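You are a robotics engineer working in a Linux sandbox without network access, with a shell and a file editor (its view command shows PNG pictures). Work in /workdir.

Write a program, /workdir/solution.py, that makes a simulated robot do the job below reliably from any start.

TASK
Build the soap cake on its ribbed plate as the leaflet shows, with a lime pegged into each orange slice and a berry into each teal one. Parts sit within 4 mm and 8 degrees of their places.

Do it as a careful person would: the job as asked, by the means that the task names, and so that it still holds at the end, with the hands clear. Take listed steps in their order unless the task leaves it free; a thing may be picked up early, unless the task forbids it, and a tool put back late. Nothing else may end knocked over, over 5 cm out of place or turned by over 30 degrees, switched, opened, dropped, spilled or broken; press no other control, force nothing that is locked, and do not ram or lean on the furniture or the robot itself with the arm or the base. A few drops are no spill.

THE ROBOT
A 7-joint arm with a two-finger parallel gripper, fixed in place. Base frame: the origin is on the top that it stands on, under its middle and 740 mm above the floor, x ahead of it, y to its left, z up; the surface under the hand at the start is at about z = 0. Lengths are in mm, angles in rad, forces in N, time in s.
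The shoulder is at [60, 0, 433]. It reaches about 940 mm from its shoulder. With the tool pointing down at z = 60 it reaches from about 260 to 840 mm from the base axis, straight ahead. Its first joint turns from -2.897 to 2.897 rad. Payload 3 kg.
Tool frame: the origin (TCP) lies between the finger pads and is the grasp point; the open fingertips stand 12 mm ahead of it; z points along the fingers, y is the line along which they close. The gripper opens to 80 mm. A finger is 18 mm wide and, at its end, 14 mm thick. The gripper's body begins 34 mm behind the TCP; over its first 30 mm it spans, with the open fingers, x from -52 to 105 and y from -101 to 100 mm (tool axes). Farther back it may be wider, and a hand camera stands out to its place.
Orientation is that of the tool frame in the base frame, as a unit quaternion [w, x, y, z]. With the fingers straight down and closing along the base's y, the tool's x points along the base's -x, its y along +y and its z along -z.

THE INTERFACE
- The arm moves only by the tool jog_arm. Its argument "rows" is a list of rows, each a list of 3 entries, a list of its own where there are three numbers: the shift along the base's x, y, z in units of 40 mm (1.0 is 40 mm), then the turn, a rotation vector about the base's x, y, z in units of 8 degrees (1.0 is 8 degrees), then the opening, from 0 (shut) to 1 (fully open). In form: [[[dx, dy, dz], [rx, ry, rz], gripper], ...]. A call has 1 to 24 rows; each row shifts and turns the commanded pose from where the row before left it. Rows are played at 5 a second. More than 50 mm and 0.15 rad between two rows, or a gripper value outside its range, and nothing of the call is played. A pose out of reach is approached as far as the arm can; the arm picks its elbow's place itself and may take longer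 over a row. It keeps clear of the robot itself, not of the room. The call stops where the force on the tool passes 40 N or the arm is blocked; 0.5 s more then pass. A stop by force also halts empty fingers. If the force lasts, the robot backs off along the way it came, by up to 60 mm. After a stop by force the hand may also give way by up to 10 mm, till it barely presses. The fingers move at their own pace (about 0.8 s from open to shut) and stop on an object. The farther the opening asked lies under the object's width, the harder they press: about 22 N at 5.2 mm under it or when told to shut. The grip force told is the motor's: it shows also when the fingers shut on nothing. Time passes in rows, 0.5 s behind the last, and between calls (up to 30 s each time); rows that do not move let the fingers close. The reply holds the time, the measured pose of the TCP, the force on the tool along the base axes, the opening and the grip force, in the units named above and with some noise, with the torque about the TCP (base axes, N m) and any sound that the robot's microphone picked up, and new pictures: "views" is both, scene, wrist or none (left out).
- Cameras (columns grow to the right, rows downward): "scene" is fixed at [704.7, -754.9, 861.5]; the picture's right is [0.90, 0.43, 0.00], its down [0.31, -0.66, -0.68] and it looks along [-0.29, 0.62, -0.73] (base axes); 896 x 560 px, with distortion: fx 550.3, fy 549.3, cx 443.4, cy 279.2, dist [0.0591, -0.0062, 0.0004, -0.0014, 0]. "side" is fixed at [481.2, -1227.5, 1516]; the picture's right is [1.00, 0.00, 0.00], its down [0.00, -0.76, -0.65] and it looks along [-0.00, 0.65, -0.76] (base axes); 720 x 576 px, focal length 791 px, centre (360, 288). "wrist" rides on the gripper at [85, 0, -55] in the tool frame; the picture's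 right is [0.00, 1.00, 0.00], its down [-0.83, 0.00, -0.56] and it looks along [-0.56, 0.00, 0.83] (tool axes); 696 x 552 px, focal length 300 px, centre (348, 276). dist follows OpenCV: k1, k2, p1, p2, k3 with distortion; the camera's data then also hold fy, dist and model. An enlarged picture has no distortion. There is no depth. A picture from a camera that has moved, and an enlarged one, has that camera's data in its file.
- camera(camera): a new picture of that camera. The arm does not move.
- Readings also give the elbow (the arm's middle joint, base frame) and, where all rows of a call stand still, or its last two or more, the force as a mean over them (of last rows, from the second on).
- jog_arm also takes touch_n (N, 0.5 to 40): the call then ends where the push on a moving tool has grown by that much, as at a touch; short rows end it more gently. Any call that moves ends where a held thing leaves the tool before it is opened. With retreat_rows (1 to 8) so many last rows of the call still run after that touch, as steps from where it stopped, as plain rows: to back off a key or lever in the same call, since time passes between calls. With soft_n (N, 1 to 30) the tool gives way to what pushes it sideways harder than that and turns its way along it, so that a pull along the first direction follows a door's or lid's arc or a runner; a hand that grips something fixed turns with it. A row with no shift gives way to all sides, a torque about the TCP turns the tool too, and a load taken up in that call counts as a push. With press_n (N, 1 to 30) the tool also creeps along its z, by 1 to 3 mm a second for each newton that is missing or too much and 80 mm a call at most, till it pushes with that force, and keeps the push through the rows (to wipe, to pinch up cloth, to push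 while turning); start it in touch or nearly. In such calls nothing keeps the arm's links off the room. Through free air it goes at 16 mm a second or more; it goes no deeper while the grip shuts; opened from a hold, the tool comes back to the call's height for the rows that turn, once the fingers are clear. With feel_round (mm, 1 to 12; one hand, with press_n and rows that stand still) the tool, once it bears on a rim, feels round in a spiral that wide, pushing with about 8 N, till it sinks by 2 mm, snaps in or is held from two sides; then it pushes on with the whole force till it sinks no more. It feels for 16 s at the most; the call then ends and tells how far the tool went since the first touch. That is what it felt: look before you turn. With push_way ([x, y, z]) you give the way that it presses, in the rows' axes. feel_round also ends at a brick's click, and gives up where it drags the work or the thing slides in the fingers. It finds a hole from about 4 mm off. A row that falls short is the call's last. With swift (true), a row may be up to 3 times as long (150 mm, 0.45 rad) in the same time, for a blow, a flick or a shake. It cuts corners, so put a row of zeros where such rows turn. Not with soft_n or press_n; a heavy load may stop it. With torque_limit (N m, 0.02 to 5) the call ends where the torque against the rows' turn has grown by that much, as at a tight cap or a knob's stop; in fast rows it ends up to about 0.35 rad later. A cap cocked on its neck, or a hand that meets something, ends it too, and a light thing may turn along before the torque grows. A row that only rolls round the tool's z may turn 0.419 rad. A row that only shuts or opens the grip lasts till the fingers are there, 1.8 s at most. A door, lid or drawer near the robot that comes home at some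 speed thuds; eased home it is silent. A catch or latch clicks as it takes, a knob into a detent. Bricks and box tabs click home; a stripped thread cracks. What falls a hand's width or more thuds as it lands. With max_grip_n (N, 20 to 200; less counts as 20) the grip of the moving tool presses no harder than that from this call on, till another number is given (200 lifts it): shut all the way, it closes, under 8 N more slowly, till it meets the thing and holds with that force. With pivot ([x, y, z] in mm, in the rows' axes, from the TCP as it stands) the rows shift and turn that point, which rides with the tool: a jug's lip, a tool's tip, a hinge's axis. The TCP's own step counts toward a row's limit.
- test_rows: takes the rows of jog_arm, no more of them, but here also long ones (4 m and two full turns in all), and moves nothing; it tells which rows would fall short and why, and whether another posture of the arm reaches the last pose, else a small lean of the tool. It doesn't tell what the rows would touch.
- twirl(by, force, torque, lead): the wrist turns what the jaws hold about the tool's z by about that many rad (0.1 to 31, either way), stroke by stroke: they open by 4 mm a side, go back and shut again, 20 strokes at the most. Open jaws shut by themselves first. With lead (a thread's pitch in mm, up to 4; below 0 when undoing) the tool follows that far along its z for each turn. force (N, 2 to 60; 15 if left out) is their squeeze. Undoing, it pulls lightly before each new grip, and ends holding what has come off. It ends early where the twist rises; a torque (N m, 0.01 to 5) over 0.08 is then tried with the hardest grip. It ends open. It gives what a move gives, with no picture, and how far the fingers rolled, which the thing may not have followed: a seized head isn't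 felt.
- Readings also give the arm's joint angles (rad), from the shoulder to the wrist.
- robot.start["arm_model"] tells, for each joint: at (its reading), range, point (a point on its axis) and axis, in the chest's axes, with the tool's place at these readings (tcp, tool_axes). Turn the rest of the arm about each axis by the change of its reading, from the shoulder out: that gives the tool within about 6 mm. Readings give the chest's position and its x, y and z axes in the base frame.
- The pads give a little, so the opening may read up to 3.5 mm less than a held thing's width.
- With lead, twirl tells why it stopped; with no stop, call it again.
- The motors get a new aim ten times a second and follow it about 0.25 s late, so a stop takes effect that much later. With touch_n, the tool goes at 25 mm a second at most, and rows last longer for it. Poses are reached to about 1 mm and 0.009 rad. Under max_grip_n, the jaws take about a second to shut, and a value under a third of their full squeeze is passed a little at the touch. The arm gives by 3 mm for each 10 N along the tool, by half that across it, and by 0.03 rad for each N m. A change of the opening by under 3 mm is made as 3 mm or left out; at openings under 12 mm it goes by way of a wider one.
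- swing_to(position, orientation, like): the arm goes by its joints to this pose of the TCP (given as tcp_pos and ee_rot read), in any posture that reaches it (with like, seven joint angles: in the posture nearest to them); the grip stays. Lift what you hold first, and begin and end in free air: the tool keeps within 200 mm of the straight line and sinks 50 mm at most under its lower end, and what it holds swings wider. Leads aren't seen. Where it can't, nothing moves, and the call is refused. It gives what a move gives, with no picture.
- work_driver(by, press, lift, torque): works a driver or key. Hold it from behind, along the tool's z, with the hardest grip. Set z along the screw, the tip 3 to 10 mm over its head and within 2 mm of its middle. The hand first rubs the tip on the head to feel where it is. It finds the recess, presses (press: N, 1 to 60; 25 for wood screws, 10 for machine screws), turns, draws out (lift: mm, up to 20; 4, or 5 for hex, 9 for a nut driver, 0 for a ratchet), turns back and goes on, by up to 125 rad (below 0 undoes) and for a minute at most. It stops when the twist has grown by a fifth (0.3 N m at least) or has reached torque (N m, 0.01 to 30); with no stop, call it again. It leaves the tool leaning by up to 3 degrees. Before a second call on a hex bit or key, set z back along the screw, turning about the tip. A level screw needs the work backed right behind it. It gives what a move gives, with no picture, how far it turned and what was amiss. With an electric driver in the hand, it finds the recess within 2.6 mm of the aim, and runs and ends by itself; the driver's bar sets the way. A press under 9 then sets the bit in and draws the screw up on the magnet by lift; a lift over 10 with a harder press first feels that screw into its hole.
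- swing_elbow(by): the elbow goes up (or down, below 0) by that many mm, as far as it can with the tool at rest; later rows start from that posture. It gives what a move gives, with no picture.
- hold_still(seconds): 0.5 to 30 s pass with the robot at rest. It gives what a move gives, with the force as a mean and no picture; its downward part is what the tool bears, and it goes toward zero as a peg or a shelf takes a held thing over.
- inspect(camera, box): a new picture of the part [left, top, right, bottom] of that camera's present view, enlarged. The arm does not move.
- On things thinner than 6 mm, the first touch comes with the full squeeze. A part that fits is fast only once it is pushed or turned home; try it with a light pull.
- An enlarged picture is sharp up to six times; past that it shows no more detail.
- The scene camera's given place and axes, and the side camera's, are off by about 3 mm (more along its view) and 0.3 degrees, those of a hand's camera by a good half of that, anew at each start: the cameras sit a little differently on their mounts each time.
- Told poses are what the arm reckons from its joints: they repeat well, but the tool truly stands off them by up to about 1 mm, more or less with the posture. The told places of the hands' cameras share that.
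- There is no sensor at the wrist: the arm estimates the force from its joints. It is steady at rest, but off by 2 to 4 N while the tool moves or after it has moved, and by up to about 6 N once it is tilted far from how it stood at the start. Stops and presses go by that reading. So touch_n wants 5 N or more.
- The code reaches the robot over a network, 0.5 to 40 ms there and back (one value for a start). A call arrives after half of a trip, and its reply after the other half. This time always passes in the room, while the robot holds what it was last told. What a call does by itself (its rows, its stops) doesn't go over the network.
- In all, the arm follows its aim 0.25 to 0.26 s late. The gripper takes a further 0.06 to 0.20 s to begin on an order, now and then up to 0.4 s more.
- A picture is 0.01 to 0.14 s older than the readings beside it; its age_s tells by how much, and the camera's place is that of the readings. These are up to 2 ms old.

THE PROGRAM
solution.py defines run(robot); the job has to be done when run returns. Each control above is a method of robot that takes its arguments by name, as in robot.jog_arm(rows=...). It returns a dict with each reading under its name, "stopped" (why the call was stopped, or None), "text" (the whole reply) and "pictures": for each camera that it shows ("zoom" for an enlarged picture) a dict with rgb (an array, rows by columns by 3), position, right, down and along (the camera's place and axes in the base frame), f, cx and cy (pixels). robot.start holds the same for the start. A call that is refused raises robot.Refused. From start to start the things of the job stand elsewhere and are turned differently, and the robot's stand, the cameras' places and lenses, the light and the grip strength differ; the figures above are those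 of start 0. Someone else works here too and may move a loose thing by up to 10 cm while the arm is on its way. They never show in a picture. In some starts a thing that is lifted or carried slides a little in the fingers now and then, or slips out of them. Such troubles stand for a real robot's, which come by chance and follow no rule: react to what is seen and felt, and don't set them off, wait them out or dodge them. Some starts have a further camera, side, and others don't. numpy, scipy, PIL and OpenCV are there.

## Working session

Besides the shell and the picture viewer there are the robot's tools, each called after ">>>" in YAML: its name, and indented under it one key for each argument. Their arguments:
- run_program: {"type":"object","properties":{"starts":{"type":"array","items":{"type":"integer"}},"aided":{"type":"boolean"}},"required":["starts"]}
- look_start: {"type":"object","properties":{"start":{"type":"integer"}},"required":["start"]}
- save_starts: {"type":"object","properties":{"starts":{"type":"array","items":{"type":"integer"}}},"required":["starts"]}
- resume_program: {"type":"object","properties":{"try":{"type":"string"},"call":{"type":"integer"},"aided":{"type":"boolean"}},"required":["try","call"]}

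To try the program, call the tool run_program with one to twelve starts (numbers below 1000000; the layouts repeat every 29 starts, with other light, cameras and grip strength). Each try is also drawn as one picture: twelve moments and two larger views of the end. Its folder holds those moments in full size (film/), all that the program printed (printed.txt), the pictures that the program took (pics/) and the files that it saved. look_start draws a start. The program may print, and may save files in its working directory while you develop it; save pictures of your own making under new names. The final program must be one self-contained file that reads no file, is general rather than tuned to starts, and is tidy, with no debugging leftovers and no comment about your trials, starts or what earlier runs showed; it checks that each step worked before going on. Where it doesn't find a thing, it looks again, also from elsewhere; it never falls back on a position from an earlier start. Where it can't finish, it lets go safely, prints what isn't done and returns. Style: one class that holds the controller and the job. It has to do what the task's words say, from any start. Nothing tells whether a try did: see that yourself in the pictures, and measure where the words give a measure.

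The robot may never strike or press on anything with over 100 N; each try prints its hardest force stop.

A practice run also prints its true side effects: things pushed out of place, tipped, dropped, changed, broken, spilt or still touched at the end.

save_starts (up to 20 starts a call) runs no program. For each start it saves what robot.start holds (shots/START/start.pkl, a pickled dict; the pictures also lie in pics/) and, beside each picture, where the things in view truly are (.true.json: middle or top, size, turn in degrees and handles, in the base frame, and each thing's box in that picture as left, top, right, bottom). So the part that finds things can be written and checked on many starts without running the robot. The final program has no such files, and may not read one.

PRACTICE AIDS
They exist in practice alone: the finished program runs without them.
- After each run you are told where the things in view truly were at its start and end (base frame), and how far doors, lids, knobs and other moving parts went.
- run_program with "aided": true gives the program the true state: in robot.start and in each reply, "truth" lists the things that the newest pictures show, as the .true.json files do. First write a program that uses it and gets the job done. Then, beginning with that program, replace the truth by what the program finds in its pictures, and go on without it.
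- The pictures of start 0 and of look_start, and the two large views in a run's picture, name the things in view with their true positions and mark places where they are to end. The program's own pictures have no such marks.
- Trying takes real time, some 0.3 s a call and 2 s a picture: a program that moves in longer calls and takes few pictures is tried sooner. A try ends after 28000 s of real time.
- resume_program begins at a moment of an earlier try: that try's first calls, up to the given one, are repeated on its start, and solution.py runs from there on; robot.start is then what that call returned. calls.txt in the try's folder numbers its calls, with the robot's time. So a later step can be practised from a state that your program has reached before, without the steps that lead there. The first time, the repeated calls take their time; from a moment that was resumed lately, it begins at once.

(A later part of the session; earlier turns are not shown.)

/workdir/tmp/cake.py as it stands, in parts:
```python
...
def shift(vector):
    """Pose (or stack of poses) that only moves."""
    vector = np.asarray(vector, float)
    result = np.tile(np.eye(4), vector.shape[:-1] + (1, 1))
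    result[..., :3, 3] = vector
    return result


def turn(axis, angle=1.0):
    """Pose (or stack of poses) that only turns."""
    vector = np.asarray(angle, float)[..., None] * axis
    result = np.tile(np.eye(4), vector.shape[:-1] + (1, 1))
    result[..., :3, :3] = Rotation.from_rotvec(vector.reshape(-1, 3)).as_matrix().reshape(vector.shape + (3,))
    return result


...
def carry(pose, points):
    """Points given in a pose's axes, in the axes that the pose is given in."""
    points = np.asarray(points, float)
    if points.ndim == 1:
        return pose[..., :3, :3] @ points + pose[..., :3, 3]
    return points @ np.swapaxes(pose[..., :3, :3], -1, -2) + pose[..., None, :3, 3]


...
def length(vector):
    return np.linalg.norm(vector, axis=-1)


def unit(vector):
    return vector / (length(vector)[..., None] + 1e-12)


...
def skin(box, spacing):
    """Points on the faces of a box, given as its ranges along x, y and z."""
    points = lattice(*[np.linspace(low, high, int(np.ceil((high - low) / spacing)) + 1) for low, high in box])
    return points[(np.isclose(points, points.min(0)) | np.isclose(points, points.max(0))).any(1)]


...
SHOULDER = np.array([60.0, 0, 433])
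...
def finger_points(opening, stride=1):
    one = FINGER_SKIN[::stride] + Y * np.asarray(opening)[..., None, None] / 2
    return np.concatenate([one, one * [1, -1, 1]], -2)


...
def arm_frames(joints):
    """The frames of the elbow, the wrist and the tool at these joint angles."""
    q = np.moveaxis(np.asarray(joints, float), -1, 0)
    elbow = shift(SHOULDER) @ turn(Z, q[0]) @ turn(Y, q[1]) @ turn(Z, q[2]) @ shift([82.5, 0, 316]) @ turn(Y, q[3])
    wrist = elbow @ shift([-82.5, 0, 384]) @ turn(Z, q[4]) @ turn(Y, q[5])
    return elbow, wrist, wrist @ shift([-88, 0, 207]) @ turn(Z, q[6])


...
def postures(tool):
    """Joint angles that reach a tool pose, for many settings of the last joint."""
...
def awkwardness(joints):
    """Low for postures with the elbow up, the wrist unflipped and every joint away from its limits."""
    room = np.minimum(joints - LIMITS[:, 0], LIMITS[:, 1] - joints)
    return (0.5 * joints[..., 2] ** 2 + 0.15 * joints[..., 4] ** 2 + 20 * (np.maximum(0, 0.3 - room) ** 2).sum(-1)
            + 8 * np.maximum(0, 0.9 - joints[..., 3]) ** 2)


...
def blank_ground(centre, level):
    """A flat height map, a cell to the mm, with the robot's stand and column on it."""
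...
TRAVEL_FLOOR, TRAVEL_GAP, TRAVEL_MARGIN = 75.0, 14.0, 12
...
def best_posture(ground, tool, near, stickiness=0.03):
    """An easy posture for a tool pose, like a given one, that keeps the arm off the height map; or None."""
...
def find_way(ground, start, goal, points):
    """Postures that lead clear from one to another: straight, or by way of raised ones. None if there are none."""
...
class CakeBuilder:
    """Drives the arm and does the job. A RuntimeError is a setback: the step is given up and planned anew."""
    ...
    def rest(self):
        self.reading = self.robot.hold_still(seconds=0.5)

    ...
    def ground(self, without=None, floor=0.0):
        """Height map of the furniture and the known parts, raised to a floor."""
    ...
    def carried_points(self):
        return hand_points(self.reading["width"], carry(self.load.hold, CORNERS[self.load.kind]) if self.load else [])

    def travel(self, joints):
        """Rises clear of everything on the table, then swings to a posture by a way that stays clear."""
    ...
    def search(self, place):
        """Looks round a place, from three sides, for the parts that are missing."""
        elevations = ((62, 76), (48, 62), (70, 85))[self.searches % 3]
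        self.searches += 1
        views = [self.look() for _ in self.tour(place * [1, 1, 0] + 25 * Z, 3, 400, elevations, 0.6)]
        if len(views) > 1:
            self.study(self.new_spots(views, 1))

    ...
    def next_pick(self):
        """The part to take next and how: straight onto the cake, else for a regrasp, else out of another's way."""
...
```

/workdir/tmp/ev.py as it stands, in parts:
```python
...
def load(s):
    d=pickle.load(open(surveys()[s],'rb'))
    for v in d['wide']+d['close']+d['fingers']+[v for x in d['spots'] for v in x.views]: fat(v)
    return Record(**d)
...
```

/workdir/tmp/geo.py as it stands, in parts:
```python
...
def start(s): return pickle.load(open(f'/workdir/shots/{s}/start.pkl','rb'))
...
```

```bash
cd /workdir; cat src/2_vision.py
```

```text
# ---------------------------------------------------------------- pictures

def make_view(picture, gains=1.0):
    rgb = np.ascontiguousarray(picture["rgb"])
    focal, cx, cy = picture["f"], picture["cx"], picture["cy"]
    if np.any(picture.get("dist", 0)):
        lens = np.array([[focal, 0, cx], [0, picture.get("fy", focal), cy], [0, 0, 1]])
        rgb = cv2.undistort(rgb, lens, np.array(picture["dist"], float), None,
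                            np.array([[focal, 0, cx], [0, focal, cy], [0, 0, 1]]))
    image = np.minimum(cv2.GaussianBlur((rgb * gains).astype(np.float32), (0, 0), 0.7), 255)
    told = frame(picture["right"], picture["down"], picture["along"], picture["position"])
    return Record(image=np.round(image).astype(np.uint8), told=told, camera=told, focal=focal,
                  centre=np.array([cx, cy]), tool=None, opening=None, masks={}, outlines={})


def project(view, points):
    """Pixels and depths of points."""
    local = (points - view.camera[:3, 3]) @ view.camera[:3, :3]
    depth = np.maximum(local[..., 2], 1e-3)
    return local[..., :2] / depth[..., None] * view.focal + view.centre, depth


def in_picture(view, pixels, border=2):
    return ((pixels > border) & (pixels < np.array(view.image.shape[1::-1]) - 1 - border)).all(-1)


def sample(image, pixels):
    """An image's values at a 2D array of pixels."""
    pixels = np.clip(pixels, -1e4, 1e4).astype(np.float32)
    return cv2.remap(image, pixels[..., 0], pixels[..., 1], cv2.INTER_LINEAR,
                     borderMode=cv2.BORDER_REPLICATE).astype(np.float32)


def hand_boxes(opening):
    fingers = [(x, sorted(side * (np.array(y) + opening / 2)), z) for x, y, z in FINGER_BOXES for side in (1, -1)]
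    return np.array(fingers + list(BODY_BOXES[:2]), float)


def behind_hand(view, points):
    """Which points the hand hides from its own camera."""
    if view.tool is None:
        return np.zeros(len(points), bool)
    back = np.linalg.inv(view.tool)
    eye = carry(back, view.camera[:3, 3])
    boxes = hand_boxes(view.opening) + [-0.5, 0.5]
    ends = (boxes - eye[:, None]) / (carry(back, points) - eye + 1e-9)[:, None, :, None]
    enter, leave = ends.min(-1).max(-1), ends.max(-1).min(-1)
    return ((enter < leave) & (enter < 1) & (leave > 0)).any(1)


def uncovered(view):
    """Image that is 1 where the hand does not stand in the picture."""
    free = np.ones(view.image.shape[:2], np.uint8)
    if view.tool is not None:
        for box in hand_boxes(view.opening) + [-2, 2]:
            pixels, depth = project(view, carry(view.tool, skin(box, 30)))
            cv2.fillConvexPoly(free, cv2.convexHull(pixels[depth > 10].astype(np.int32)), 0)
    return free


def colour_mask(view, kind):
    if kind not in view.masks:
        hue_low, hue_high, pale, strong, dark = COLOURS[kind]
        hue, saturation, value = cv2.split(cv2.cvtColor(view.image.astype(np.float32) / 255, cv2.COLOR_RGB2HSV))
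        mask = ((hue - hue_low) % 360 <= hue_high - hue_low) & (saturation > pale) & (saturation < strong)
        mask = (mask & (value > dark)).astype(np.uint8)
        for operation in (cv2.MORPH_OPEN, cv2.MORPH_CLOSE):
            mask = cv2.morphologyEx(mask, operation, np.ones((3, 3)))
        view.masks[kind] = mask
    return view.masks[kind]


def outline(view, kind):
    """Evenly spaced sub-pixel points on the borders of a colour, with their outward normals."""
    if kind not in view.outlines:
        mask = colour_mask(view, kind)
        contours = [c[:, 0] for c in cv2.findContours(mask, cv2.RETR_EXTERNAL, cv2.CHAIN_APPROX_NONE)[0] if len(c) > 12]
        pixels = np.concatenate(contours + [np.empty((0, 2), int)])[:60000:2]
        pixels = pixels[in_picture(view, pixels, 4)]
        normals = np.empty((0, 2))
        if len(pixels):
            soft = cv2.GaussianBlur(mask.astype(np.float32), (0, 0), 2.5)
            slope = np.stack([cv2.Sobel(soft, -1, 1, 0), cv2.Sobel(soft, -1, 0, 1)], -1)
            normals = -unit(slope[pixels[:, 1], pixels[:, 0]])
            offsets = np.arange(-4, 5.1, 0.5)
            profile = sample(view.image, pixels[:, None] + offsets[:, None] * normals[:, None])
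            outside = profile[:, -3:].mean(1)
            contrast = profile[:, :3].mean(1) - outside
            share = np.einsum("ntc,nc->nt", profile - outside[:, None], contrast) / (length(contrast)[:, None] ** 2 + 1)
            pixels = pixels + normals * (offsets[0] - 0.25 + 0.5 * np.clip(share, 0, 1).sum(1))[:, None]
        view.outlines[kind] = pixels, normals
    return view.outlines[kind]


# ---------------------------------------------------------------- fitting shapes to outlines

def silhouette_gaps(view, kind, pose, pixels):
    """For picture points: their distance (mm) outside a shape's silhouette, its normal and its 3D point there."""
    gaps, normals = np.full(len(pixels), np.inf), np.zeros((len(pixels), 2))
    points = np.zeros((len(pixels), 3))
    for piece in SHAPES[kind]:
        corners = carry(pose, piece)
        flat = project(view, corners)[0]
        first = cv2.convexHull(flat.astype(np.float32), returnPoints=False)[:, 0]
        second = np.roll(first, -1)
        edges = flat[second] - flat[first]
        outward = unit(edges[:, ::-1] * [1, -1])
        distance = pixels @ outward.T - (outward * flat[first]).sum(1)
        side, distance = distance.argmax(1), distance.max(1)
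        share = ((pixels - flat[first[side]]) * edges[side]).sum(1) / (length(edges[side]) ** 2 + 1e-9)
        on_edge = corners[first[side]] + np.clip(share, 0, 1)[:, None] * (corners[second] - corners[first])[side]
        nearer = distance < gaps
        gaps[nearer], normals[nearer], points[nearer] = distance[nearer], outward[side[nearer]], on_edge[nearer]
    return gaps * project(view, points)[1] / view.focal, normals, points


def nearby_outline(view, kind, pose, slack):
    """Up to some 200 outline points round a shape, and how many mm of outline each stands for."""
    pixels, normals = outline(view, kind)
    centre, depth = project(view, middle(kind, pose))
    scale = depth / view.focal
    near = np.flatnonzero(length(pixels - centre) * scale < 1.3 * REACH[kind] + slack)
    stride = len(near) // 200 + 1
    return Record(view=view, pixels=pixels[near[::stride]], normals=normals[near[::stride]],
                  spacing=2.2 * stride * scale)


def trust(sigmas, axes=np.eye(4)):
    """Information matrix for a pose: shifts (mm) and turns (degrees) along and about the given axes."""
    basis = np.kron(np.eye(2), axes[:3, :3])
    return basis @ np.diag((np.array(sigmas, float) * np.repeat([1, DEG], 3)) ** -2) @ basis.T


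def fit(views, kind, pose, information, slack=6.0):
    """Moves a shape onto the outlines in the views. Returns its pose and the share of its rim that they bear out."""
    start, pose, data = pose, pose.copy(), [nearby_outline(view, kind, pose, slack) for view in views]
    finest, explained = 0.9 if kind == "cream" else 0.45, 0.0
    # The arm's told poses are a little off, so each of several views may shift by itself.
    wobble, firmness = np.zeros((len(data), 3)), 1.5 if len(data) > 1 else 1e4
    for scale in np.r_[np.geomspace(slack, finest, 9), [finest] * 3]:
        centre = middle(kind, pose)
        matrix = np.eye(6 + wobble.size) * firmness
        matrix[:6, :6] = information
        pull = matrix @ np.r_[middle(kind, start) - centre, turn_between(pose, start), -wobble.ravel()]
        explained = 0.0
        for index, d in enumerate(data):
            gaps, normals, points = silhouette_gaps(d.view, kind, shift(wobble[index]) @ pose, d.pixels)
            usable = ((normals * d.normals).sum(1) > (0.0 if scale > 3 else 0.6)) & ~behind_hand(d.view, points)
            weights = usable * d.spacing / (1 + (gaps / scale) ** 2) ** 2 / (1.5 * scale ** 2)
            lean = -(normals * (d.pixels - d.view.centre)).sum(1) / d.view.focal
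            push = np.c_[normals, lean] @ d.view.camera[:3, :3].T
            jacobian = np.c_[push, np.cross(points - centre, push), np.kron(np.arange(len(data)) == index, push)]
            matrix += jacobian.T @ (weights[:, None] * jacobian)
            pull += jacobian.T @ (weights * gaps)
            explained += d.spacing * (usable * np.exp(-0.5 * (gaps / (1.6 * finest)) ** 2)).sum()
        step = np.linalg.solve(matrix, pull)
        pose = shift(centre + step[:3]) @ turn(step[3:6]) @ shift(-centre) @ pose
        wobble += step[6:].reshape(-1, 3)
    rim = 0.0
    for view in views:
        pixels, depth = project(view, carry(pose, CORNERS[kind]))
        rim += cv2.arcLength(cv2.convexHull(pixels.astype(np.float32)), True) * depth.mean() / view.focal
    return pose, explained / rim


def find_hole(view, place, axes=np.eye(4), search=6.0):
    """The middle of a dark peg hole near a place on a flat face, or None."""
    ticks = np.arange(-search - 6, search + 6, 0.25)
    patch = place + lattice(ticks, ticks, [0]) @ axes[:3, :3].T
    pixels = project(view, patch)[0]
    if not in_picture(view, pixels).all():
        return None
    value = sample(view.image, pixels.reshape(len(ticks), -1, 2)).max(-1)
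    dark = (value < 0.68 * np.median(value)) & ~behind_hand(view, patch).reshape(value.shape)
    dark = cv2.morphologyEx(dark.astype(np.uint8), cv2.MORPH_OPEN, np.ones((5, 5)))
    for contour in cv2.findContours(dark, cv2.RETR_EXTERNAL, cv2.CHAIN_APPROX_NONE)[0]:
        (column, row), radius = cv2.minEnclosingCircle(contour)
        if abs(radius / 4 - HOLE_RADIUS) < 0.7 and cv2.contourArea(contour) > 0.6 * np.pi * radius ** 2:
            return place + axes[:3, :2] @ (ticks[0] + np.array([row, column]) / 4)
    return None


def centre_of_colour(views, kind, place):
    """The middle of the space near a place that shows a kind's colour in most views."""
    ticks = np.arange(-54, 55, 3)
    space = (place + lattice(ticks, ticks, ticks)).reshape(len(ticks), -1, 3)
    votes = sum(sample(colour_mask(view, kind), project(view, space)[0]) for view in views) * (space[..., 2] > 0)
    inside = space[votes > votes.max() - 0.5]
    for radius in (1.5, 1.1, 1.0, 1.0):
        distance = length(inside - place)
        place = inside[distance < max(radius * REACH[kind], distance.min() + 10)].mean(0)
    return place


def recognise(views, kind, place):
    """The best pose for a part of this kind near a place, whichever way it rests, and its support."""
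    place, fits = centre_of_colour(views, kind, place), []
    for rest in RESTS[kind]:
        for heading in steps(1 if abs(rest[2, 2]) > 0.99 and kind in ROUND else 8):
            guess = shift(place) @ turn(Z, heading) @ rest @ shift(-MIDDLE[kind])
            fits.append(fit(views, kind, guess, trust([10, 10, 10, 6, 6, 30]), 12.0))
        fits.sort(key=lambda pair: -pair[1])
        if fits[0][1] > 0.8:
            break
    # A part may lean on an edge.
    guesses = [turned_in_place(kind, fits[0][0], axis * 14 * DEG) for axis in ring(1, 0, 6) if fits[0][1] < 0.8]
    pose, support = max((fit(views, kind, guess, trust([10, 10, 10, 30, 30, 30]), 4.0)
                         for guess in guesses + [pair[0] for pair in fits[:2]]), key=lambda pair: pair[1])
    if kind in HOLES:
        flipped = pose @ shift(Z * HOLES[kind][2]) @ turn(X, np.pi)
        pose = max(pose, flipped, key=lambda option: hole_evidence(views, kind, option))
    if tilt(pose) < 7 * DEG:
        level = turned_in_place(kind, pose, np.cross(pose[:3, 2], Z))
        return fit(views, kind, level, trust([3, 3, 3, 0.01, 0.01, 10]), 2.0)[0], support
    rolls = pose @ turn(Z, steps(360 if kind in ROUND else 2 if kind == "lime" else 1))
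    return rolls[rolls[:, 2, 0].argmin()], support


def blanked(view, parts):
    """A view with the given parts painted over."""
    image = view.image.copy()
    for part in parts:
        for piece in SHAPES[part.kind]:
            pixels, depth = project(view, carry(part.pose, piece + 1.5 * unit(piece - piece.mean(0))))
            if depth.min() > 10:
                cv2.fillConvexPoly(image, cv2.convexHull(np.clip(pixels, -1e4, 1e4).astype(np.int32)), (0, 0, 0))
    return Record(**{**vars(view), "image": image, "masks": {}, "outlines": {}})


def locate_hole(views, place, doubt):
    """A level hole's place from its sight lines and an estimate with these doubts (mm); None if no view shows it."""
    matrix = np.diag(np.array(doubt, float) ** -2)
    pull, sightings = matrix @ place, 0
    for view in views:
        seen = find_hole(view, place)
        if seen is not None:
            ray = unit(seen - view.camera[:3, 3])
            across = (np.eye(3) - np.outer(ray, ray)) / 0.25 ** 2
            matrix, pull, sightings = matrix + across, pull + across @ seen, sightings + 1
    return np.linalg.solve(matrix, pull) if sightings else None


def hole_evidence(views, kind, pose):
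    """Counts up where a view shows the hole that this pose puts before it, and a little down where it does not."""
    place = carry(pose, HOLES[kind])
    facing = [view for view in views if unit(view.camera[:3, 3] - place) @ pose[:3, 2] > 0.3]
    return sum(3 if find_hole(view, place, pose, 3.0) is not None else -1 for view in facing)


# ---------------------------------------------------------------- maps of the table top

def top_view(views, images, centre, half, cell, z):
    """The images laid on a level plane round a centre and averaged (rows along x), and how many show each cell."""
    ticks = np.arange(-half, half + cell / 2, cell)
    plane = lattice(centre[0] + ticks, centre[1] + ticks, [z]).reshape(len(ticks), -1, 3)
    total, count = np.zeros((2,) + plane.shape[:2], np.float32)
    for view, image in zip(views, images):
        pixels = project(view, plane)[0]
        shown = in_picture(view, pixels) * sample(uncovered(view), pixels)
        total += shown * sample(image.astype(np.float32), pixels)
        count += shown
    return Record(value=total / np.maximum(count, 1), count=count, plane=plane, cell=cell)


def brightness(view):
    """Logarithm of a view's brightness."""
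    return np.log(view.image.mean(-1) + 8)


def find_plate(views):
    """Roughly where a bright disc of the plate's size lies on a dark ground, or None."""
    score = 0
    for view in views:
        top = top_view([view], [brightness(view)], (0, 0), 1000, 5, RIB_TOP)
        contrasts = []
        for inner, outer in zip(ring(78 / 5, 0, 24), ring(112 / 5, 0, 24)):
            (a, seen_a), (b, seen_b) = ([np.roll(m, -np.round(spot[:2]).astype(int), (0, 1))
                                         for m in (top.value, top.count)] for spot in (inner, outer))
            contrasts.append(np.clip(a - b, -0.7, 0.7) * seen_a * seen_b)
        score = score + np.mean(contrasts, 0)
    score = cv2.GaussianBlur(score, (0, 0), 2)
    return top.plane.reshape(-1, 3)[score.argmax()] * [1, 1, 0] if score.max() > 0.25 else None


def find_rectangle(top, size, guess, play):
    """The pose of the rectangle of this size whose inside stands out most from its outside in a top view."""
    half = np.array(size) / 2
    along = np.linspace(-0.95, 0.95, 40)
    rim = np.concatenate([np.c_[along, np.full(40, side)][:, ::order] for side in (1, -1) for order in (1, -1)])
    outward = np.c_[np.trunc(rim), np.zeros(len(rim))]
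    rim = np.c_[rim * half, np.zeros(len(rim))]
    best, headings = shift(guess), steps(120)[:60]
    for step, width in ((play / 6, 14), (4, 7), (1, 3), (0.4, 2.5)):
        ticks = np.arange(-6, 7) * step
        options = (best @ turn(Z, headings)[:, None] @ shift(lattice(ticks, ticks, [0]))).reshape(-1, 4, 4)
        cells = [(carry(options, rim + side * width * outward) - top.plane[0, 0])[..., 1::-1] / top.cell
                 for side in (-1, 1)]
        shown = np.minimum(*[sample(top.count, c) for c in cells]) >= 1
        contrast = np.clip(sample(top.value, cells[0]) - sample(top.value, cells[1]), -0.8, 0.8)
        best, headings = options[(contrast * shown).sum(1).argmax()], np.arange(-6, 7) * step / (2 * half[0])
    return best


def find_spots(views, kind, centre):
    """Places round a centre where the views agree on a patch of a kind's colour and size, the clearest first."""
    radius = {"lime": 6, "berry": 7, "cream": 11}.get(kind, 18)
    scores, planes = [], []
    for z in (12, 26, 40) if kind in TOPPINGS else (35,):
        top = top_view(views, [colour_mask(view, kind) for view in views], centre, 640, 3, z)
        inner, outer = (cv2.GaussianBlur(top.value, (0, 0), size / 3) for size in (0.6 * radius, 3 * radius))
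        scores.append((inner - outer) * (top.count > 1.5))
        planes.append(top.plane)
    scores, planes = np.array(scores).ravel(), np.array(planes).reshape(-1, 3)
    order = np.flatnonzero(scores > 0.25)
    places, spots = planes[order[np.argsort(-scores[order])]], []
    while len(places):
        spots.append(places[0])
        places = places[length((places - places[0])[:, :2]) > 1.2 * REACH[kind]]
    return spots


def plate_colour(views, centre):
    spots = centre + lathe([(radius, PLATE_FLOOR) for radius in range(10, 80, 5)])[None]
    return np.median(np.concatenate([sample(view.image, project(view, spots)[0])[0] for view in views]), 0)


def rib_heading(views, centre):
    """The heading of a sector's middle, from the gold ribs on either side of it."""
    spots = np.stack([centre + ring(radius, RIB_TOP - 0.7, 720) for radius in np.arange(42, 78, 2)])
    phase = 0
    for view in views:
        pixels = project(view, spots)[0]
        colour = sample(view.image, pixels)
        gold = np.maximum(0, (colour[..., 0] - colour[..., 2]) / (colour[..., 0] + 1) - 0.15)
        phase += (gold * in_picture(view, pixels) * np.exp(8j * steps(720))).sum()
    return np.angle(-phase) / 8


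def find_leaflet(views):
    """Points of the printed sheet, by stereo: those on the steep plane that most matched features share."""
    sift = cv2.SIFT_create(3000)
    features = [sift.detectAndCompute(cv2.cvtColor(view.image, cv2.COLOR_RGB2GRAY), uncovered(view)) for view in views]
    cloud = []
    for i, j in zip(*np.triu_indices(len(views), 1)):
        pairs = cv2.BFMatcher().knnMatch(features[i][1], features[j][1], k=2)
        pairs = [(best.queryIdx, best.trainIdx) for best, second in pairs if best.distance < 0.8 * second.distance]
        for pair in pairs:
            eyes = [views[k].camera[:3, 3] for k in (i, j)]
            rays = [views[k].camera[:3, :3] @ np.r_[(features[k][0][n].pt - views[k].centre) / views[k].focal, 1]
                    for k, n in zip((i, j), pair)]
            depths = np.linalg.lstsq(np.c_[rays[0], -rays[1]], eyes[1] - eyes[0], rcond=None)[0]
            ends = [eye + depth * ray for eye, depth, ray in zip(eyes, depths, rays)]
            if length(ends[0] - ends[1]) < 3 and depths.min() > 0 and 35 < ends[0][2] < 320:
                cloud.append((ends[0] + ends[1]) / 2)
    cloud, best = np.array(cloud), np.empty((0, 3))
    random = np.random.default_rng(0)
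    for _ in range(600 if len(cloud) > 20 else 0):
        a, b, c = cloud[random.choice(len(cloud), 3, replace=False)]
        normal = unit(np.cross(b - a, c - a))
        on_plane = cloud[np.abs((cloud - a) @ normal) < 4]
        if 0.2 < abs(normal[2]) < 0.8 and len(on_plane) > len(best):
            best = on_plane
    return best


def calibrate(views, centre):
    """How the hand camera truly sits, and the plate's centre, from the plate's rim seen from several sides."""
    data = [nearby_outline(view, "plate", shift(centre), 10) for view in views]

    def correction(x):
        return shift(x[:3]) @ turn(x[3:6] / 100)

    def residuals(x, scale):
        result = [x[:6] / [4, 4, 4, 0.5, 0.5, 0.5], x[8:] / 0.4]
        for d, wobble in zip(data, x[8:].reshape(-1, 3)):
            d.view.camera = shift(wobble) @ d.view.told @ correction(x)
            gaps = silhouette_gaps(d.view, "plate", shift([x[6], x[7], 0]), d.pixels)[0]
            result.append(2 * gaps / np.hypot(gaps, scale))
        return np.concatenate(result)

    x = np.r_[np.zeros(6), centre[:2], np.zeros(3 * len(views))]
    for scale in (6, 2, 0.6):
        x = least_squares(residuals, x, args=(scale,), max_nfev=15).x
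    return correction(x), np.r_[x[6:8], 0]


# ---------------------------------------------------------------- height map

def paint(ground, corners):
    """Raises a height map to the top of a convex piece."""
    low = np.maximum(np.floor(corners.min(0)[:2] - ground.origin).astype(int), 0)
    high = np.minimum(np.ceil(corners.max(0)[:2] - ground.origin).astype(int) + 1, ground.height.shape)
    if (high <= low).any():
        return
    x, y = np.ogrid[low[0]:high[0], low[1]:high[1]]
    x, y = x + ground.origin[0], y + ground.origin[1]
    top, bottom = np.full(high - low, corners[:, 2].max()), np.full(high - low, -1e3)
    for a, b, c, d in np.unique(ConvexHull(corners).equations.round(4), axis=0):
        level = -(a * x + b * y + d) / (c if abs(c) > 1e-3 else 1e-3)
        top, bottom = (top, np.maximum(bottom, level)) if c < -1e-3 else (np.minimum(top, level), bottom)
    window = ground.height[low[0]:high[0], low[1]:high[1]]
    window[:] = np.where(top >= bottom - 0.5, np.maximum(window, top), window)


def widened(ground, margin):
    """The height map with everything on it grown sideways by a margin."""
    if margin not in ground.grown:
        disc = cv2.getStructuringElement(cv2.MORPH_ELLIPSE, (2 * margin + 1,) * 2)
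        ground.grown[margin] = cv2.dilate(ground.height, disc)
    return ground.grown[margin]


def headroom(ground, points, margin):
    """How far the lowest of the points (the last axis but one) lies over the widened height map."""
    cells = np.clip(np.rint(points[..., :2] - ground.origin).astype(int), 0, len(ground.height) - 1)
    return (points[..., 2] - widened(ground, margin)[cells[..., 0], cells[..., 1]]).min(-1)
```

```bash
cd /workdir; cat tmp/dbg.py | head -60; cat > tmp/st.py <<'E'
"""load a saved state into an offline CakeBuilder"""
import sys,pickle,glob,numpy as np,cv2
sys.path.insert(0,'/workdir/tmp')
import cake
from cake import *
np.set_printoptions(precision=2,suppress=True,linewidth=200)
def state(run,s,n):
    d=pickle.load(open(glob.glob(f'/workdir/runs/{run}_start{s}/dbg/{n:03d}_*.pkl')[0],'rb'))
    b=CakeBuilder.__new__(CakeBuilder); j=d.pop('joints'); b.__dict__.update(d)
    b.furniture.height=(cv2.imdecode(b.furniture.height,-1)/10).astype(np.float32)
    T=arm_frames(j)[2]; x,y,z,w=Rotation.from_matrix(T[:3,:3]).as_quat()
    b.reading={'joint angles':j,'tcp_pos':T[:3,3],'ee_rot':[w,x,y,z],'width':80.0}; b.load=None
    return b
def item(run,s,n):
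    d=pickle.load(open(glob.glob(f'/workdir/runs/{run}_start{s}/dbg/{n:03d}_*.pkl')[0],'rb'))
    for v in d['views']: v.image=cv2.imdecode(v.image,1)
    return Record(**d)
E
python3 - <<'E'
import sys; sys.path.insert(0,'/workdir/tmp')
from st import *
b=state('013',9,19); print(b.joints, b.tool)
part,p=b.next_pick(); print(p.hover)
print(find_way(b.ground(floor=TRAVEL_FLOOR),b.joints,p.hover,b.carried_points()))
E
sed -n '130,147p' runs/013_start9/calls.txt | tr '\n' ';'; ls runs/013_start9 runs/013_start9/film
```

```text
from sim import *
def advance(s,kind):
    b=builder(state(s))
    for k in RECIPE[:RECIPE.index(kind)]:
        b.parts=[p for p in b.parts if p.kind!=k]+[Record(kind=k,pose=sl.pose) for sl in b.slots if sl.kind==k]
    return b
def pic(b,centre,half=150,tools=()):
    g=b.ground(); c=np.round(centre[:2]-g.origin).astype(int); h=g.height[c[0]-half:c[0]+half,c[1]-half:c[1]+half]
    im=cv2.applyColorMap(np.clip(np.sqrt(h)*22,0,255).astype(np.uint8),cv2.COLORMAP_TURBO)[::-1,::-1,::-1]
    return cv2.copyMakeBorder(np.ascontiguousarray(im),0,0,39,39,cv2.BORDER_CONSTANT)
def why(b,part):
    maps=b.maps(part); holds,widths,costs=GRASPS[part.kind][:3]; tools=part.pose@np.linalg.inv(holds)
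    rc=rough_costs(maps,tools,widths,0)
    for w in np.unique(widths):
        m=(widths==w); ok=np.flatnonzero(m&np.isfinite(rc)); 
        ex=[i for i in ok[:600] if approach(maps,tools[i],w,carry(holds[i],CORNERS[part.kind]),0)]
        print('  w',w,'lean ok',(m&np.isfinite(lean_cost(tools))).sum(),'rough',len(ok),'exact',len(ex),sorted({int(np.degrees(np.arcsin(tools[i][2,0]))) for i in ex}))
if __name__=='__main__':
    ims=[];L=[]
    for s,k,xy in ((2,'orange',(884,211)),(28,'orange',(871,257)),(27,'teal',(809,345)),(12,'lime',(424,-42)),(17,'lime',(337,63)),(21,'lime',(456,-128)),(21,'lime',(234,49)),(22,'lime',(357,9)),(22,'lime',(223,-7)),(6,'lime',(213,-16)),(1,'lime',(175,11)),(24,'lime',(166,-6))):
        b=advance(s,k); part=min((p for p in b.parts if p.kind==k),key=lambda p:length(p.pose[:2,3]-xy))
        print(s,k,xy,'x',part.pose[:3,0],'z',part.pose[:3,2],'low',carry(part.pose,CORNERS[k])[:,2].min().round(1)); why(b,part); ims.append(pic(b,part.pose[:3,3])); L.append(f'{s} {k}')
    sheet(ims,4,378,L)
[-1.29  0.03 -0.35  2.8  -2.7  -0.43  0.69] [[  -0.91   -0.39    0.17  114.56]
 [  -0.38    0.92    0.07 -194.78]
 [  -0.19    0.     -0.98  215.46]
 [   0.      0.      0.      1.  ]]
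[ 0.31  1.04  0.16  1.29 -0.19  0.83 -0.26]
[array([-0.65, -1.55, -0.73,  2.99, -0.56,  1.58, -1.14]), array([ 0.31,  1.04,  0.16,  1.29, -0.19,  0.83, -0.26])]
130 115.3 s inspect;131 118.0 s swing_to;132 119.1 s hold_still;133 119.1 s inspect;134 121.3 s swing_to;135 123.2 s swing_to;136 124.3 s hold_still;137 124.3 s inspect;138 125.9 s swing_to;139 126.9 s hold_still;140 126.9 s inspect;141 129.2 s swing_to;142 131.5 s swing_to;143 133.7 s swing_to;144 134.7 s hold_still;145 134.8 s inspect;146 145.8 s jog_arm;147 147.1 s jog_arm;runs/013_start9:
cake_used.py
calls.txt
dbg
film
film.png
log.txt
pics
printed.txt
solution.py

runs/013_start9/film:
00_0s.png
01_12s.png
02_30s.png
03_43s.png
04_60s.png
05_71s.png
06_87s.png
07_100s.png
08_118s.png
09_131s.png
10_163s.png
11_177s.png
```

```bash
cd /workdir; cat > tmp/dev_probe.py <<'E'
import sys,pickle,time
sys.path.insert(0,'/workdir/tmp')
import numpy as np
from cake import *
def run(robot):
    b=CakeBuilder(robot); b.furniture=blank_ground((0,0),0); g=b.ground(floor=TRAVEL_FLOOR)
    rng=np.random.default_rng(int(abs(hash(robot.start['pictures']['wrist']['rgb'].tobytes()))%2**31)); out=[]; t0=time.time()
    while time.time()-t0<240:
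        az=rng.uniform(-1.9,1.3); away=carry(turn(Z,az),X)
        p=SHOULDER*X+away*rng.uniform(260,330)+Z*260
        T=shift(p)@turn(Z,az+rng.normal()*0.5)@turn(Y,rng.uniform(-0.1,0.8))@turn(Z,rng.uniform(-np.pi,np.pi))@turn(Y,np.pi)
        if abs(T[2,1])>0.5: continue
        j=best_posture(g,T,b.joints)
        if j is None or awkwardness(j)>2.5: continue
        j0=b.joints
        try: b.travel(j)
        except RuntimeError as e:
            out.append(dict(kind='swing',frm=j0,at=b.joints,to=j,err=str(e))); continue
        b.rest(); T=b.tool
        for k in range(5):
            if k<3:
                z=rng.uniform(20,60); w=carry(turn(Z,az+rng.normal()*0.3),X)
                moves=[Z*(z-T[2,3]),-w*260]
            else:
                w=carry(turn(Z,az+rng.normal()*0.3),X)
                moves=[-w*rng.uniform(80,200),Z*(10-T[2,3])]
            r=robot.test_rows(rows=[[(m/40).tolist(),[0,0,0],1.0] for m in moves])
            out.append(dict(kind='test',T=T,j=b.joints,moves=moves,text=r['text']))
    pickle.dump(out,open('probe.pkl','wb')); print(len(out))
E
cat solution.py; cp solution.py tmp/wrap_run.py; cat > solution.py <<'E'
import sys
sys.path.insert(0,'/workdir/tmp')
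from dev_probe import run
E
```

```text
import sys; sys.path.insert(0,'/workdir/tmp')
from dev_run import run
```

>>> run_program:
  starts: [0,12,9]
  aided: true

```text
start 0: the program ran to its end; ended at 192 s after 271 calls; force stops 0; side effects: none; picture: runs/014_start0/film.png
truly, at the start (base frame, mm): lemongrass soap slice middle [356.0, -244.0, 20.0], turned -48.0 degrees; pegged soap lime middle [662.0, -393.0, 25.0], turned 97.0 degrees; mint soap slice middle [255.0, 36.0, 29.0], turned -135.0 degrees; soap berry middle [486.0, -264.0, 26.0], turned -119.0 degrees; lemongrass soap slice middle [276.0, 327.0, 20.0], turned -155.0 degrees; pegged soap lime middle [540.0, -380.0, 16.0], turned 126.0 degrees; mint soap slice middle [226.0, -166.0, 20.0], turned -84.0 degrees; soap berry middle [650.0, -9.0, 26.0], turned 175.0 degrees; lemongrass soap slice middle [277.0, 140.0, 29.0], turned -67.0 degrees; pegged soap lime middle [639.0, -115.0, 25.0], turned -31.0 degrees; mint soap slice middle [453.0, 144.0, 29.0], turned 12.0 degrees; soap berry middle [827.0, -177.0, 26.0], turned 0.0 degrees; lemongrass soap slice middle [402.0, 43.0, 29.0], turned -155.0 degrees; pegged soap lime middle [700.0, -83.0, 25.0], turned 70.0 degrees; mint soap slice middle [194.0, 230.0, 26.0], turned 152.0 degrees; soap berry middle [529.0, 38.0, 26.0], turned 38.0 degrees
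truly, at the end (base frame, mm): lemongrass soap slice middle [356.0, -244.0, 20.0], turned -48.0 degrees; pegged soap lime middle [662.0, -393.0, 25.0], turned 97.0 degrees; mint soap slice middle [255.0, 36.0, 29.0], turned -135.0 degrees; soap berry middle [486.0, -264.0, 26.0], turned -119.0 degrees; lemongrass soap slice middle [276.0, 327.0, 20.0], turned -155.0 degrees; pegged soap lime middle [540.0, -380.0, 16.0], turned 126.0 degrees; mint soap slice middle [226.0, -166.0, 20.0], turned -84.0 degrees; soap berry middle [650.0, -9.0, 26.0], turned 175.0 degrees; lemongrass soap slice middle [277.0, 140.0, 29.0], turned -67.0 degrees; pegged soap lime middle [639.0, -115.0, 25.0], turned -31.0 degrees; mint soap slice middle [453.0, 144.0, 29.0], turned 12.0 degrees; soap berry middle [827.0, -177.0, 26.0], turned 0.0 degrees; lemongrass soap slice middle [402.0, 43.0, 29.0], turned -155.0 degrees; pegged soap lime middle [700.0, -83.0, 25.0], turned 70.0 degrees; mint soap slice middle [194.0, 230.0, 26.0], turned 152.0 degrees; soap berry middle [529.0, 38.0, 26.0], turned 38.0 degrees
173

start 12: the program ran to its end; ended at 189 s after 248 calls; force stops 0; side effects: none; picture: runs/014_start12/film.png
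truly, at the start (base frame, mm): lemongrass soap slice middle [568.0, 190.0, 29.0], turned 117.0 degrees; pegged soap lime middle [179.0, -38.0, 25.0], turned 162.0 degrees; mint soap slice middle [347.0, 247.0, 20.0], turned 132.0 degrees; soap berry middle [174.0, -157.0, 18.0], turned -47.0 degrees; lemongrass soap slice middle [732.0, 181.0, 29.0], turned 135.0 degrees; pegged soap lime middle [224.0, 5.0, 25.0], turned 106.0 degrees; mint soap slice middle [426.0, 322.0, 20.0], turned -25.0 degrees; soap berry middle [403.0, -26.0, 26.0], turned 90.0 degrees; lemongrass soap slice middle [663.0, 225.0, 29.0], turned 35.0 degrees; pegged soap lime middle [379.0, -141.0, 29.0], turned 74.0 degrees; mint soap slice middle [662.0, 103.0, 29.0], turned 49.0 degrees; soap berry middle [250.0, -204.0, 26.0], turned -64.0 degrees; lemongrass soap slice middle [600.0, 2.0, 29.0], turned 70.0 degrees; pegged soap lime middle [438.0, -49.0, 16.0], turned -154.0 degrees; mint soap slice middle [805.0, 360.0, 26.0], turned 59.0 degrees; soap berry middle [507.0, -67.0, 26.0], turned -103.0 degrees
truly, at the end (base frame, mm): lemongrass soap slice middle [568.0, 190.0, 29.0], turned 117.0 degrees; pegged soap lime middle [179.0, -38.0, 25.0], turned 162.0 degrees; mint soap slice middle [347.0, 247.0, 20.0], turned 132.0 degrees; soap berry middle [174.0, -157.0, 18.0], turned -47.0 degrees; lemongrass soap slice middle [732.0, 181.0, 29.0], turned 135.0 degrees; pegged soap lime middle [224.0, 5.0, 25.0], turned 106.0 degrees; mint soap slice middle [426.0, 322.0, 20.0], turned -25.0 degrees; soap berry middle [403.0, -26.0, 26.0], turned 90.0 degrees; lemongrass soap slice middle [663.0, 225.0, 29.0], turned 35.0 degrees; pegged soap lime middle [379.0, -141.0, 29.0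], turned 74.0 degrees; mint soap slice middle [662.0, 103.0, 29.0], turned 49.0 degrees; soap berry middle [250.0, -204.0, 26.0], turned -64.0 degrees; lemongrass soap slice middle [600.0, 2.0, 29.0], turned 70.0 degrees; pegged soap lime middle [438.0, -49.0, 16.0], turned -154.0 degrees; mint soap slice middle [805.0, 360.0, 26.0], turned 59.0 degrees; soap berry middle [507.0, -67.0, 26.0], turned -103.0 degrees
152

start 9: the program ran to its end; ended at 179 s after 278 calls; force stops 0; side effects: none; picture: runs/014_start9/film.png
truly, at the start (base frame, mm): lemongrass soap slice middle [392.0, 422.0, 20.0], turned -123.0 degrees; pegged soap lime middle [342.0, 159.0, 16.0], turned -41.0 degrees; mint soap slice middle [546.0, 239.0, 29.0], turned -96.0 degrees; soap berry middle [281.0, 112.0, 17.0], turned 35.0 degrees; lemongrass soap slice middle [696.0, 209.0, 29.0], turned -66.0 degrees; pegged soap lime middle [226.0, -150.0, 25.0], turned -104.0 degrees; mint soap slice middle [697.0, 465.0, 27.0], turned 65.0 degrees; soap berry middle [454.0, -168.0, 26.0], turned 76.0 degrees; lemongrass soap slice middle [730.0, 309.0, 29.0], turned 135.0 degrees; pegged soap lime middle [527.0, -74.0, 25.0], turned 75.0 degrees; mint soap slice middle [586.0, -28.0, 29.0], turned 158.0 degrees; soap berry middle [398.0, -261.0, 26.0], turned -25.0 degrees; lemongrass soap slice middle [603.0, 182.0, 29.0], turned 135.0 degrees; pegged soap lime middle [409.0, -43.0, 25.0], turned -115.0 degrees; mint soap slice middle [828.0, 154.0, 29.0], turned 178.0 degrees; soap berry middle [469.0, -84.0, 26.0], turned 71.0 degrees
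truly, at the end (base frame, mm): lemongrass soap slice middle [392.0, 422.0, 20.0], turned -123.0 degrees; pegged soap lime middle [342.0, 159.0, 16.0], turned -41.0 degrees; mint soap slice middle [546.0, 239.0, 29.0], turned -96.0 degrees; soap berry middle [281.0, 112.0, 17.0], turned 35.0 degrees; lemongrass soap slice middle [696.0, 209.0, 29.0], turned -66.0 degrees; pegged soap lime middle [226.0, -150.0, 25.0], turned -104.0 degrees; mint soap slice middle [697.0, 465.0, 27.0], turned 65.0 degrees; soap berry middle [454.0, -168.0, 26.0], turned 76.0 degrees; lemongrass soap slice middle [730.0, 309.0, 29.0], turned 135.0 degrees; pegged soap lime middle [527.0, -74.0, 25.0], turned 75.0 degrees; mint soap slice middle [586.0, -28.0, 29.0], turned 158.0 degrees; soap berry middle [398.0, -261.0, 26.0], turned -25.0 degrees; lemongrass soap slice middle [603.0, 182.0, 29.0], turned 135.0 degrees; pegged soap lime middle [409.0, -43.0, 25.0], turned -115.0 degrees; mint soap slice middle [828.0, 154.0, 29.0], turned 178.0 degrees; soap berry middle [469.0, -84.0, 26.0], turned 71.0 degrees
178
```

```bash
cd /workdir; python3 - <<'E'
import sys,pickle,re,collections; sys.path.insert(0,'/workdir/tmp')
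from st import *
D=sum([pickle.load(open(f'runs/014_start{s}/probe.pkl','rb')) for s in (0,9,12)],[])
for d in D:
    if d['kind']=='swing': print(d['at'],d['to'],d['err'][:80])
T=[d for d in D if d['kind']=='test']
print(len(T)); 
for d in T[:4]: print(d['text'])
print(collections.Counter(re.sub(r'[\d.]+','N',d['text'])[:150] for d in T).most_common(14))
E
```

```text
[ 0.06 -0.75  0.71  2.89  0.79  1.15  0.89] [-0.63 -1.3   1.34  2.99  1.22  1.34  0.6 ] the arm finds no way: it found no way there; nothing moved
[-0.96 -0.72  0.73  2.98  0.7   0.91  1.6 ] [-0.18 -1.05  1.27  2.99  1.18  1.08  1.37] the arm finds no way: it found no way there; nothing moved
[-0.63 -0.71  1.11  2.88  0.75  1.06 -0.96] [ 0.35 -0.91  1.16  2.99  0.99  1.03 -2.36] the arm finds no way: it found no way there; nothing moved
[ 0.61 -0.73  0.19  2.99  0.17  0.93 -0.89] [-0.08 -0.88  1.13  2.99  0.94  1.04  0.68] the arm finds no way: it found no way there; nothing moved
[-0.91 -1.41  1.5   2.5   1.08  2.09  1.83] [ 0.64 -0.29  0.04  2.89 -0.2   0.61 -1.31] the arm finds no way: it found no way there; nothing moved
[ 0.05 -0.79 -1.11  2.99 -1.04  0.86 -2.68] [-0.7  -0.81 -1.14  2.97 -0.98  0.92 -2.33] the arm finds no way: it found no way there; nothing moved
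[-0.39 -0.54  0.64  2.94  0.51  0.82  0.64] [-0.42 -0.74  1.09  2.93  0.8   1.04  1.79] the arm finds no way: it found no way there; nothing moved
[-0.34 -0.72 -0.99  2.99 -0.85  0.92 -2.17] [-0.92 -0.73 -0.97  3.   -0.8   0.96 -0.97] the arm finds no way: it found no way there; nothing moved
495
would fall short: row 1, 2 (row 1: the arm would meet the robot's body; short by 6.0 mm and 0.0 rad; no clear posture reaches the last pose from here)
would fall short: row 1, 2 (row 1: the arm would meet the robot's body; short by 25.0 mm and 0.0 rad; no clear posture reaches the last pose from here)
would fall short: row 1, 2 (row 1: the arm would meet the robot's body; short by 20.0 mm and 0.0 rad; no clear posture reaches the last pose from here)
would fall short: row 1, 2 (row 1: the arm would meet the robot's body; short by 77.0 mm and 0.0 rad; no clear posture reaches the last pose from here)
[("would fall short: row N (row N: the arm would meet the robot's body; short by N mm and N rad; no clear posture reaches the last pose from here)", 254), ("would fall short: row N, N (row N: the arm would meet the robot's body; short by N mm and N rad; no clear posture reaches the last pose from here)", 46), ('would fall short: row N, N (row N: joint N, N at its end (N is at the shoulder); short by N mm and N rad; no clear posture reaches the last pose from ', 45), ('every row is in reach', 28), ("would fall short: row N, N (row N: the arm would meet the robot's body; short by N mm and N rad; no clear posture reaches the last pose from here; it ", 21), ("would fall short: row N, N (row N: the arm would meet the robot's body; short by N mm and N rad; another posture of the arm reaches the last pose)", 21), ('would fall short: row N, N (row N: joint N at its end (N is at the shoulder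); short by N mm and N rad; no clear posture reaches the last pose from her', 21), ("would fall short: row N (row N: the arm would meet the robot's body; short by N mm and N rad; no clear posture reaches the last pose from here; it doe", 20), ('would fall short: row N, N (row N: joint N, N at its end (N is at the shoulder); short by N mm and N rad; another posture of the arm reaches the last ', 12), ("would fall short: row N (row N: the arm would meet the robot's body; short by N mm and N rad; another posture of the arm reaches the last pose)", 7), ('would fall short: row N (row N: joint N at its end (N is at the shoulder); short by N mm and N rad; no clear posture reaches the last pose from here)', 6), ('would fall short: row N (row N: joint N, N at its end (N is at the shoulder); short by N mm and N rad; another posture of the arm reaches the last pos', 4), ('would fall short: row N (row N: joint N, N at its end (N is at the shoulder); short by N mm and N rad; no clear posture reaches the last pose from her', 4), ('would fall short: row N, N (row N: joint N at its end (N is at the shoulder); short by N mm and N rad; another posture of the arm reaches the last pos', 3)]
```

```bash
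cd /workdir; cat > tmp/an_probe.py <<'E'
import sys,pickle,re,collections; sys.path.insert(0,'/workdir/tmp')
from st import *
D=sum([pickle.load(open(f'/workdir/runs/014_start{s}/probe.pkl','rb')) for s in (0,9,12)],[])
S=[]
for d in D:
    if d['kind']!='test': continue
    m=re.search(r"\(row (\d): the arm would meet the robot's body; short by ([\d.]+) mm and ([\d.]+)",d['text'])
    if not m: continue
    k=int(m[1])-1; mv=d['moves']; T=shift(sum(mv[:k+1])-unit(mv[k])*float(m[2]))@d['T']
    o=postures(T); 
    if not len(o): continue
    j=o[((o-d['j'])**2).sum(1).argmin()]
    S.append((T,j,unit(mv[k]),float(m[2]),float(m[3])))
def boxd(P,box):
    lo,hi=np.array(box,float).T; q=np.maximum(lo-P,P-hi); return length(np.maximum(q,0))+np.minimum(q.max(-1),0)
def cold(P): return length(P-np.c_[np.full(len(P),60),np.zeros(len(P)),np.clip(P[:,2],0,433)])
PIECES=[finger_points(80)]+[skin(b,5) for b in BODY_BOXES]
if __name__=='__main__':
    R=[]
    for T,j,w,sh,ro in S:
        ds=[boxd(carry(T,p),STAND).min() for p in PIECES]; dc=[cold(carry(T,p)).min() for p in PIECES]
        e,wr,_=arm_frames(j); 
        dw=cold(np.array([carry(wr,c) for c in ((0,0,0),(0,75,0),(0,-75,0),(-88,0,0),(-88,0,50))]))
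        R.append((min(ds),np.argmin(ds),min(dc),np.argmin(dc),dw.min(),dw.argmin(),j[3],ro))
    R=np.array(R); print(len(R))
    for k in range(7):
        m=R[:,1]==k
        if m.any(): print('piece',k,m.sum(),np.percentile(R[m,0],[0,10,25,50,75,90,100]).round())
    far=R[:,0]>22
    print('far from stand:',far.sum())
    for r in R[far][::4]: print(r.round(1))
E
python3 tmp/an_probe.py
```

```text
367
piece 0 150 [-19.  -4.   1. 135. 167. 186. 205.]
piece 1 116 [ -8.  -6.  -4.  -1.   2.   6. 157.]
piece 2 43 [-9. -7. -5. -3. -1.  8. 14.]
piece 3 26 [-1. -0.  1.  2.  3.  8. 11.]
piece 4 32 [ -6.  -4.  -2.   1.   6.  25. 209.]
far from stand: 90
[152.2   0.  149.5   6.  164.    2.    3.    0. ]
[141.7   0.  128.6   3.  172.8   1.    3.    0. ]
[143.6   0.  129.3   1.  177.8   2.    3.    0. ]
[179.    0.  127.4   2.  167.3   1.    3.    0. ]
[153.4   0.  169.9   3.  166.3   1.    3.    0. ]
[ 37.    4.   91.2   4.  168.9   0.    3.    0. ]
[141.2   4.  110.8   0.  170.8   1.    3.    0. ]
[198.7   0.  174.2   2.  176.3   1.    3.    0. ]
[155.6   0.  158.5   6.  163.4   1.    3.    0. ]
[166.3   0.  157.    6.  163.6   1.    3.    0. ]
[162.1   0.  131.    3.  173.9   1.    3.    0. ]
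[165.7   0.  195.5   3.  164.1   1.    3.    0. ]
[159.    0.  126.1   3.  170.4   1.    3.    0. ]
[169.9   0.  223.2   3.  283.4   2.    2.6   0. ]
[209.1   4.  174.5   4.  162.4   1.    3.    0. ]
[164.4   0.  132.7   2.  172.2   1.    3.    0. ]
[181.1   0.  166.1   6.  164.9   1.    3.    0. ]
[165.1   0.  182.8   6.  165.9   2.    3.    0. ]
[155.2   0.  158.5   4.  170.4   2.    3.    0. ]
[153.    0.  158.1   2.  165.3   2.    3.    0. ]
[167.1   0.  194.6   3.  163.3   1.    3.    0. ]
[134.9   0.  194.9   2.  182.8   1.    2.9   0. ]
[152.9   0.  167.    4.  170.7   2.    3.    0. ]
```

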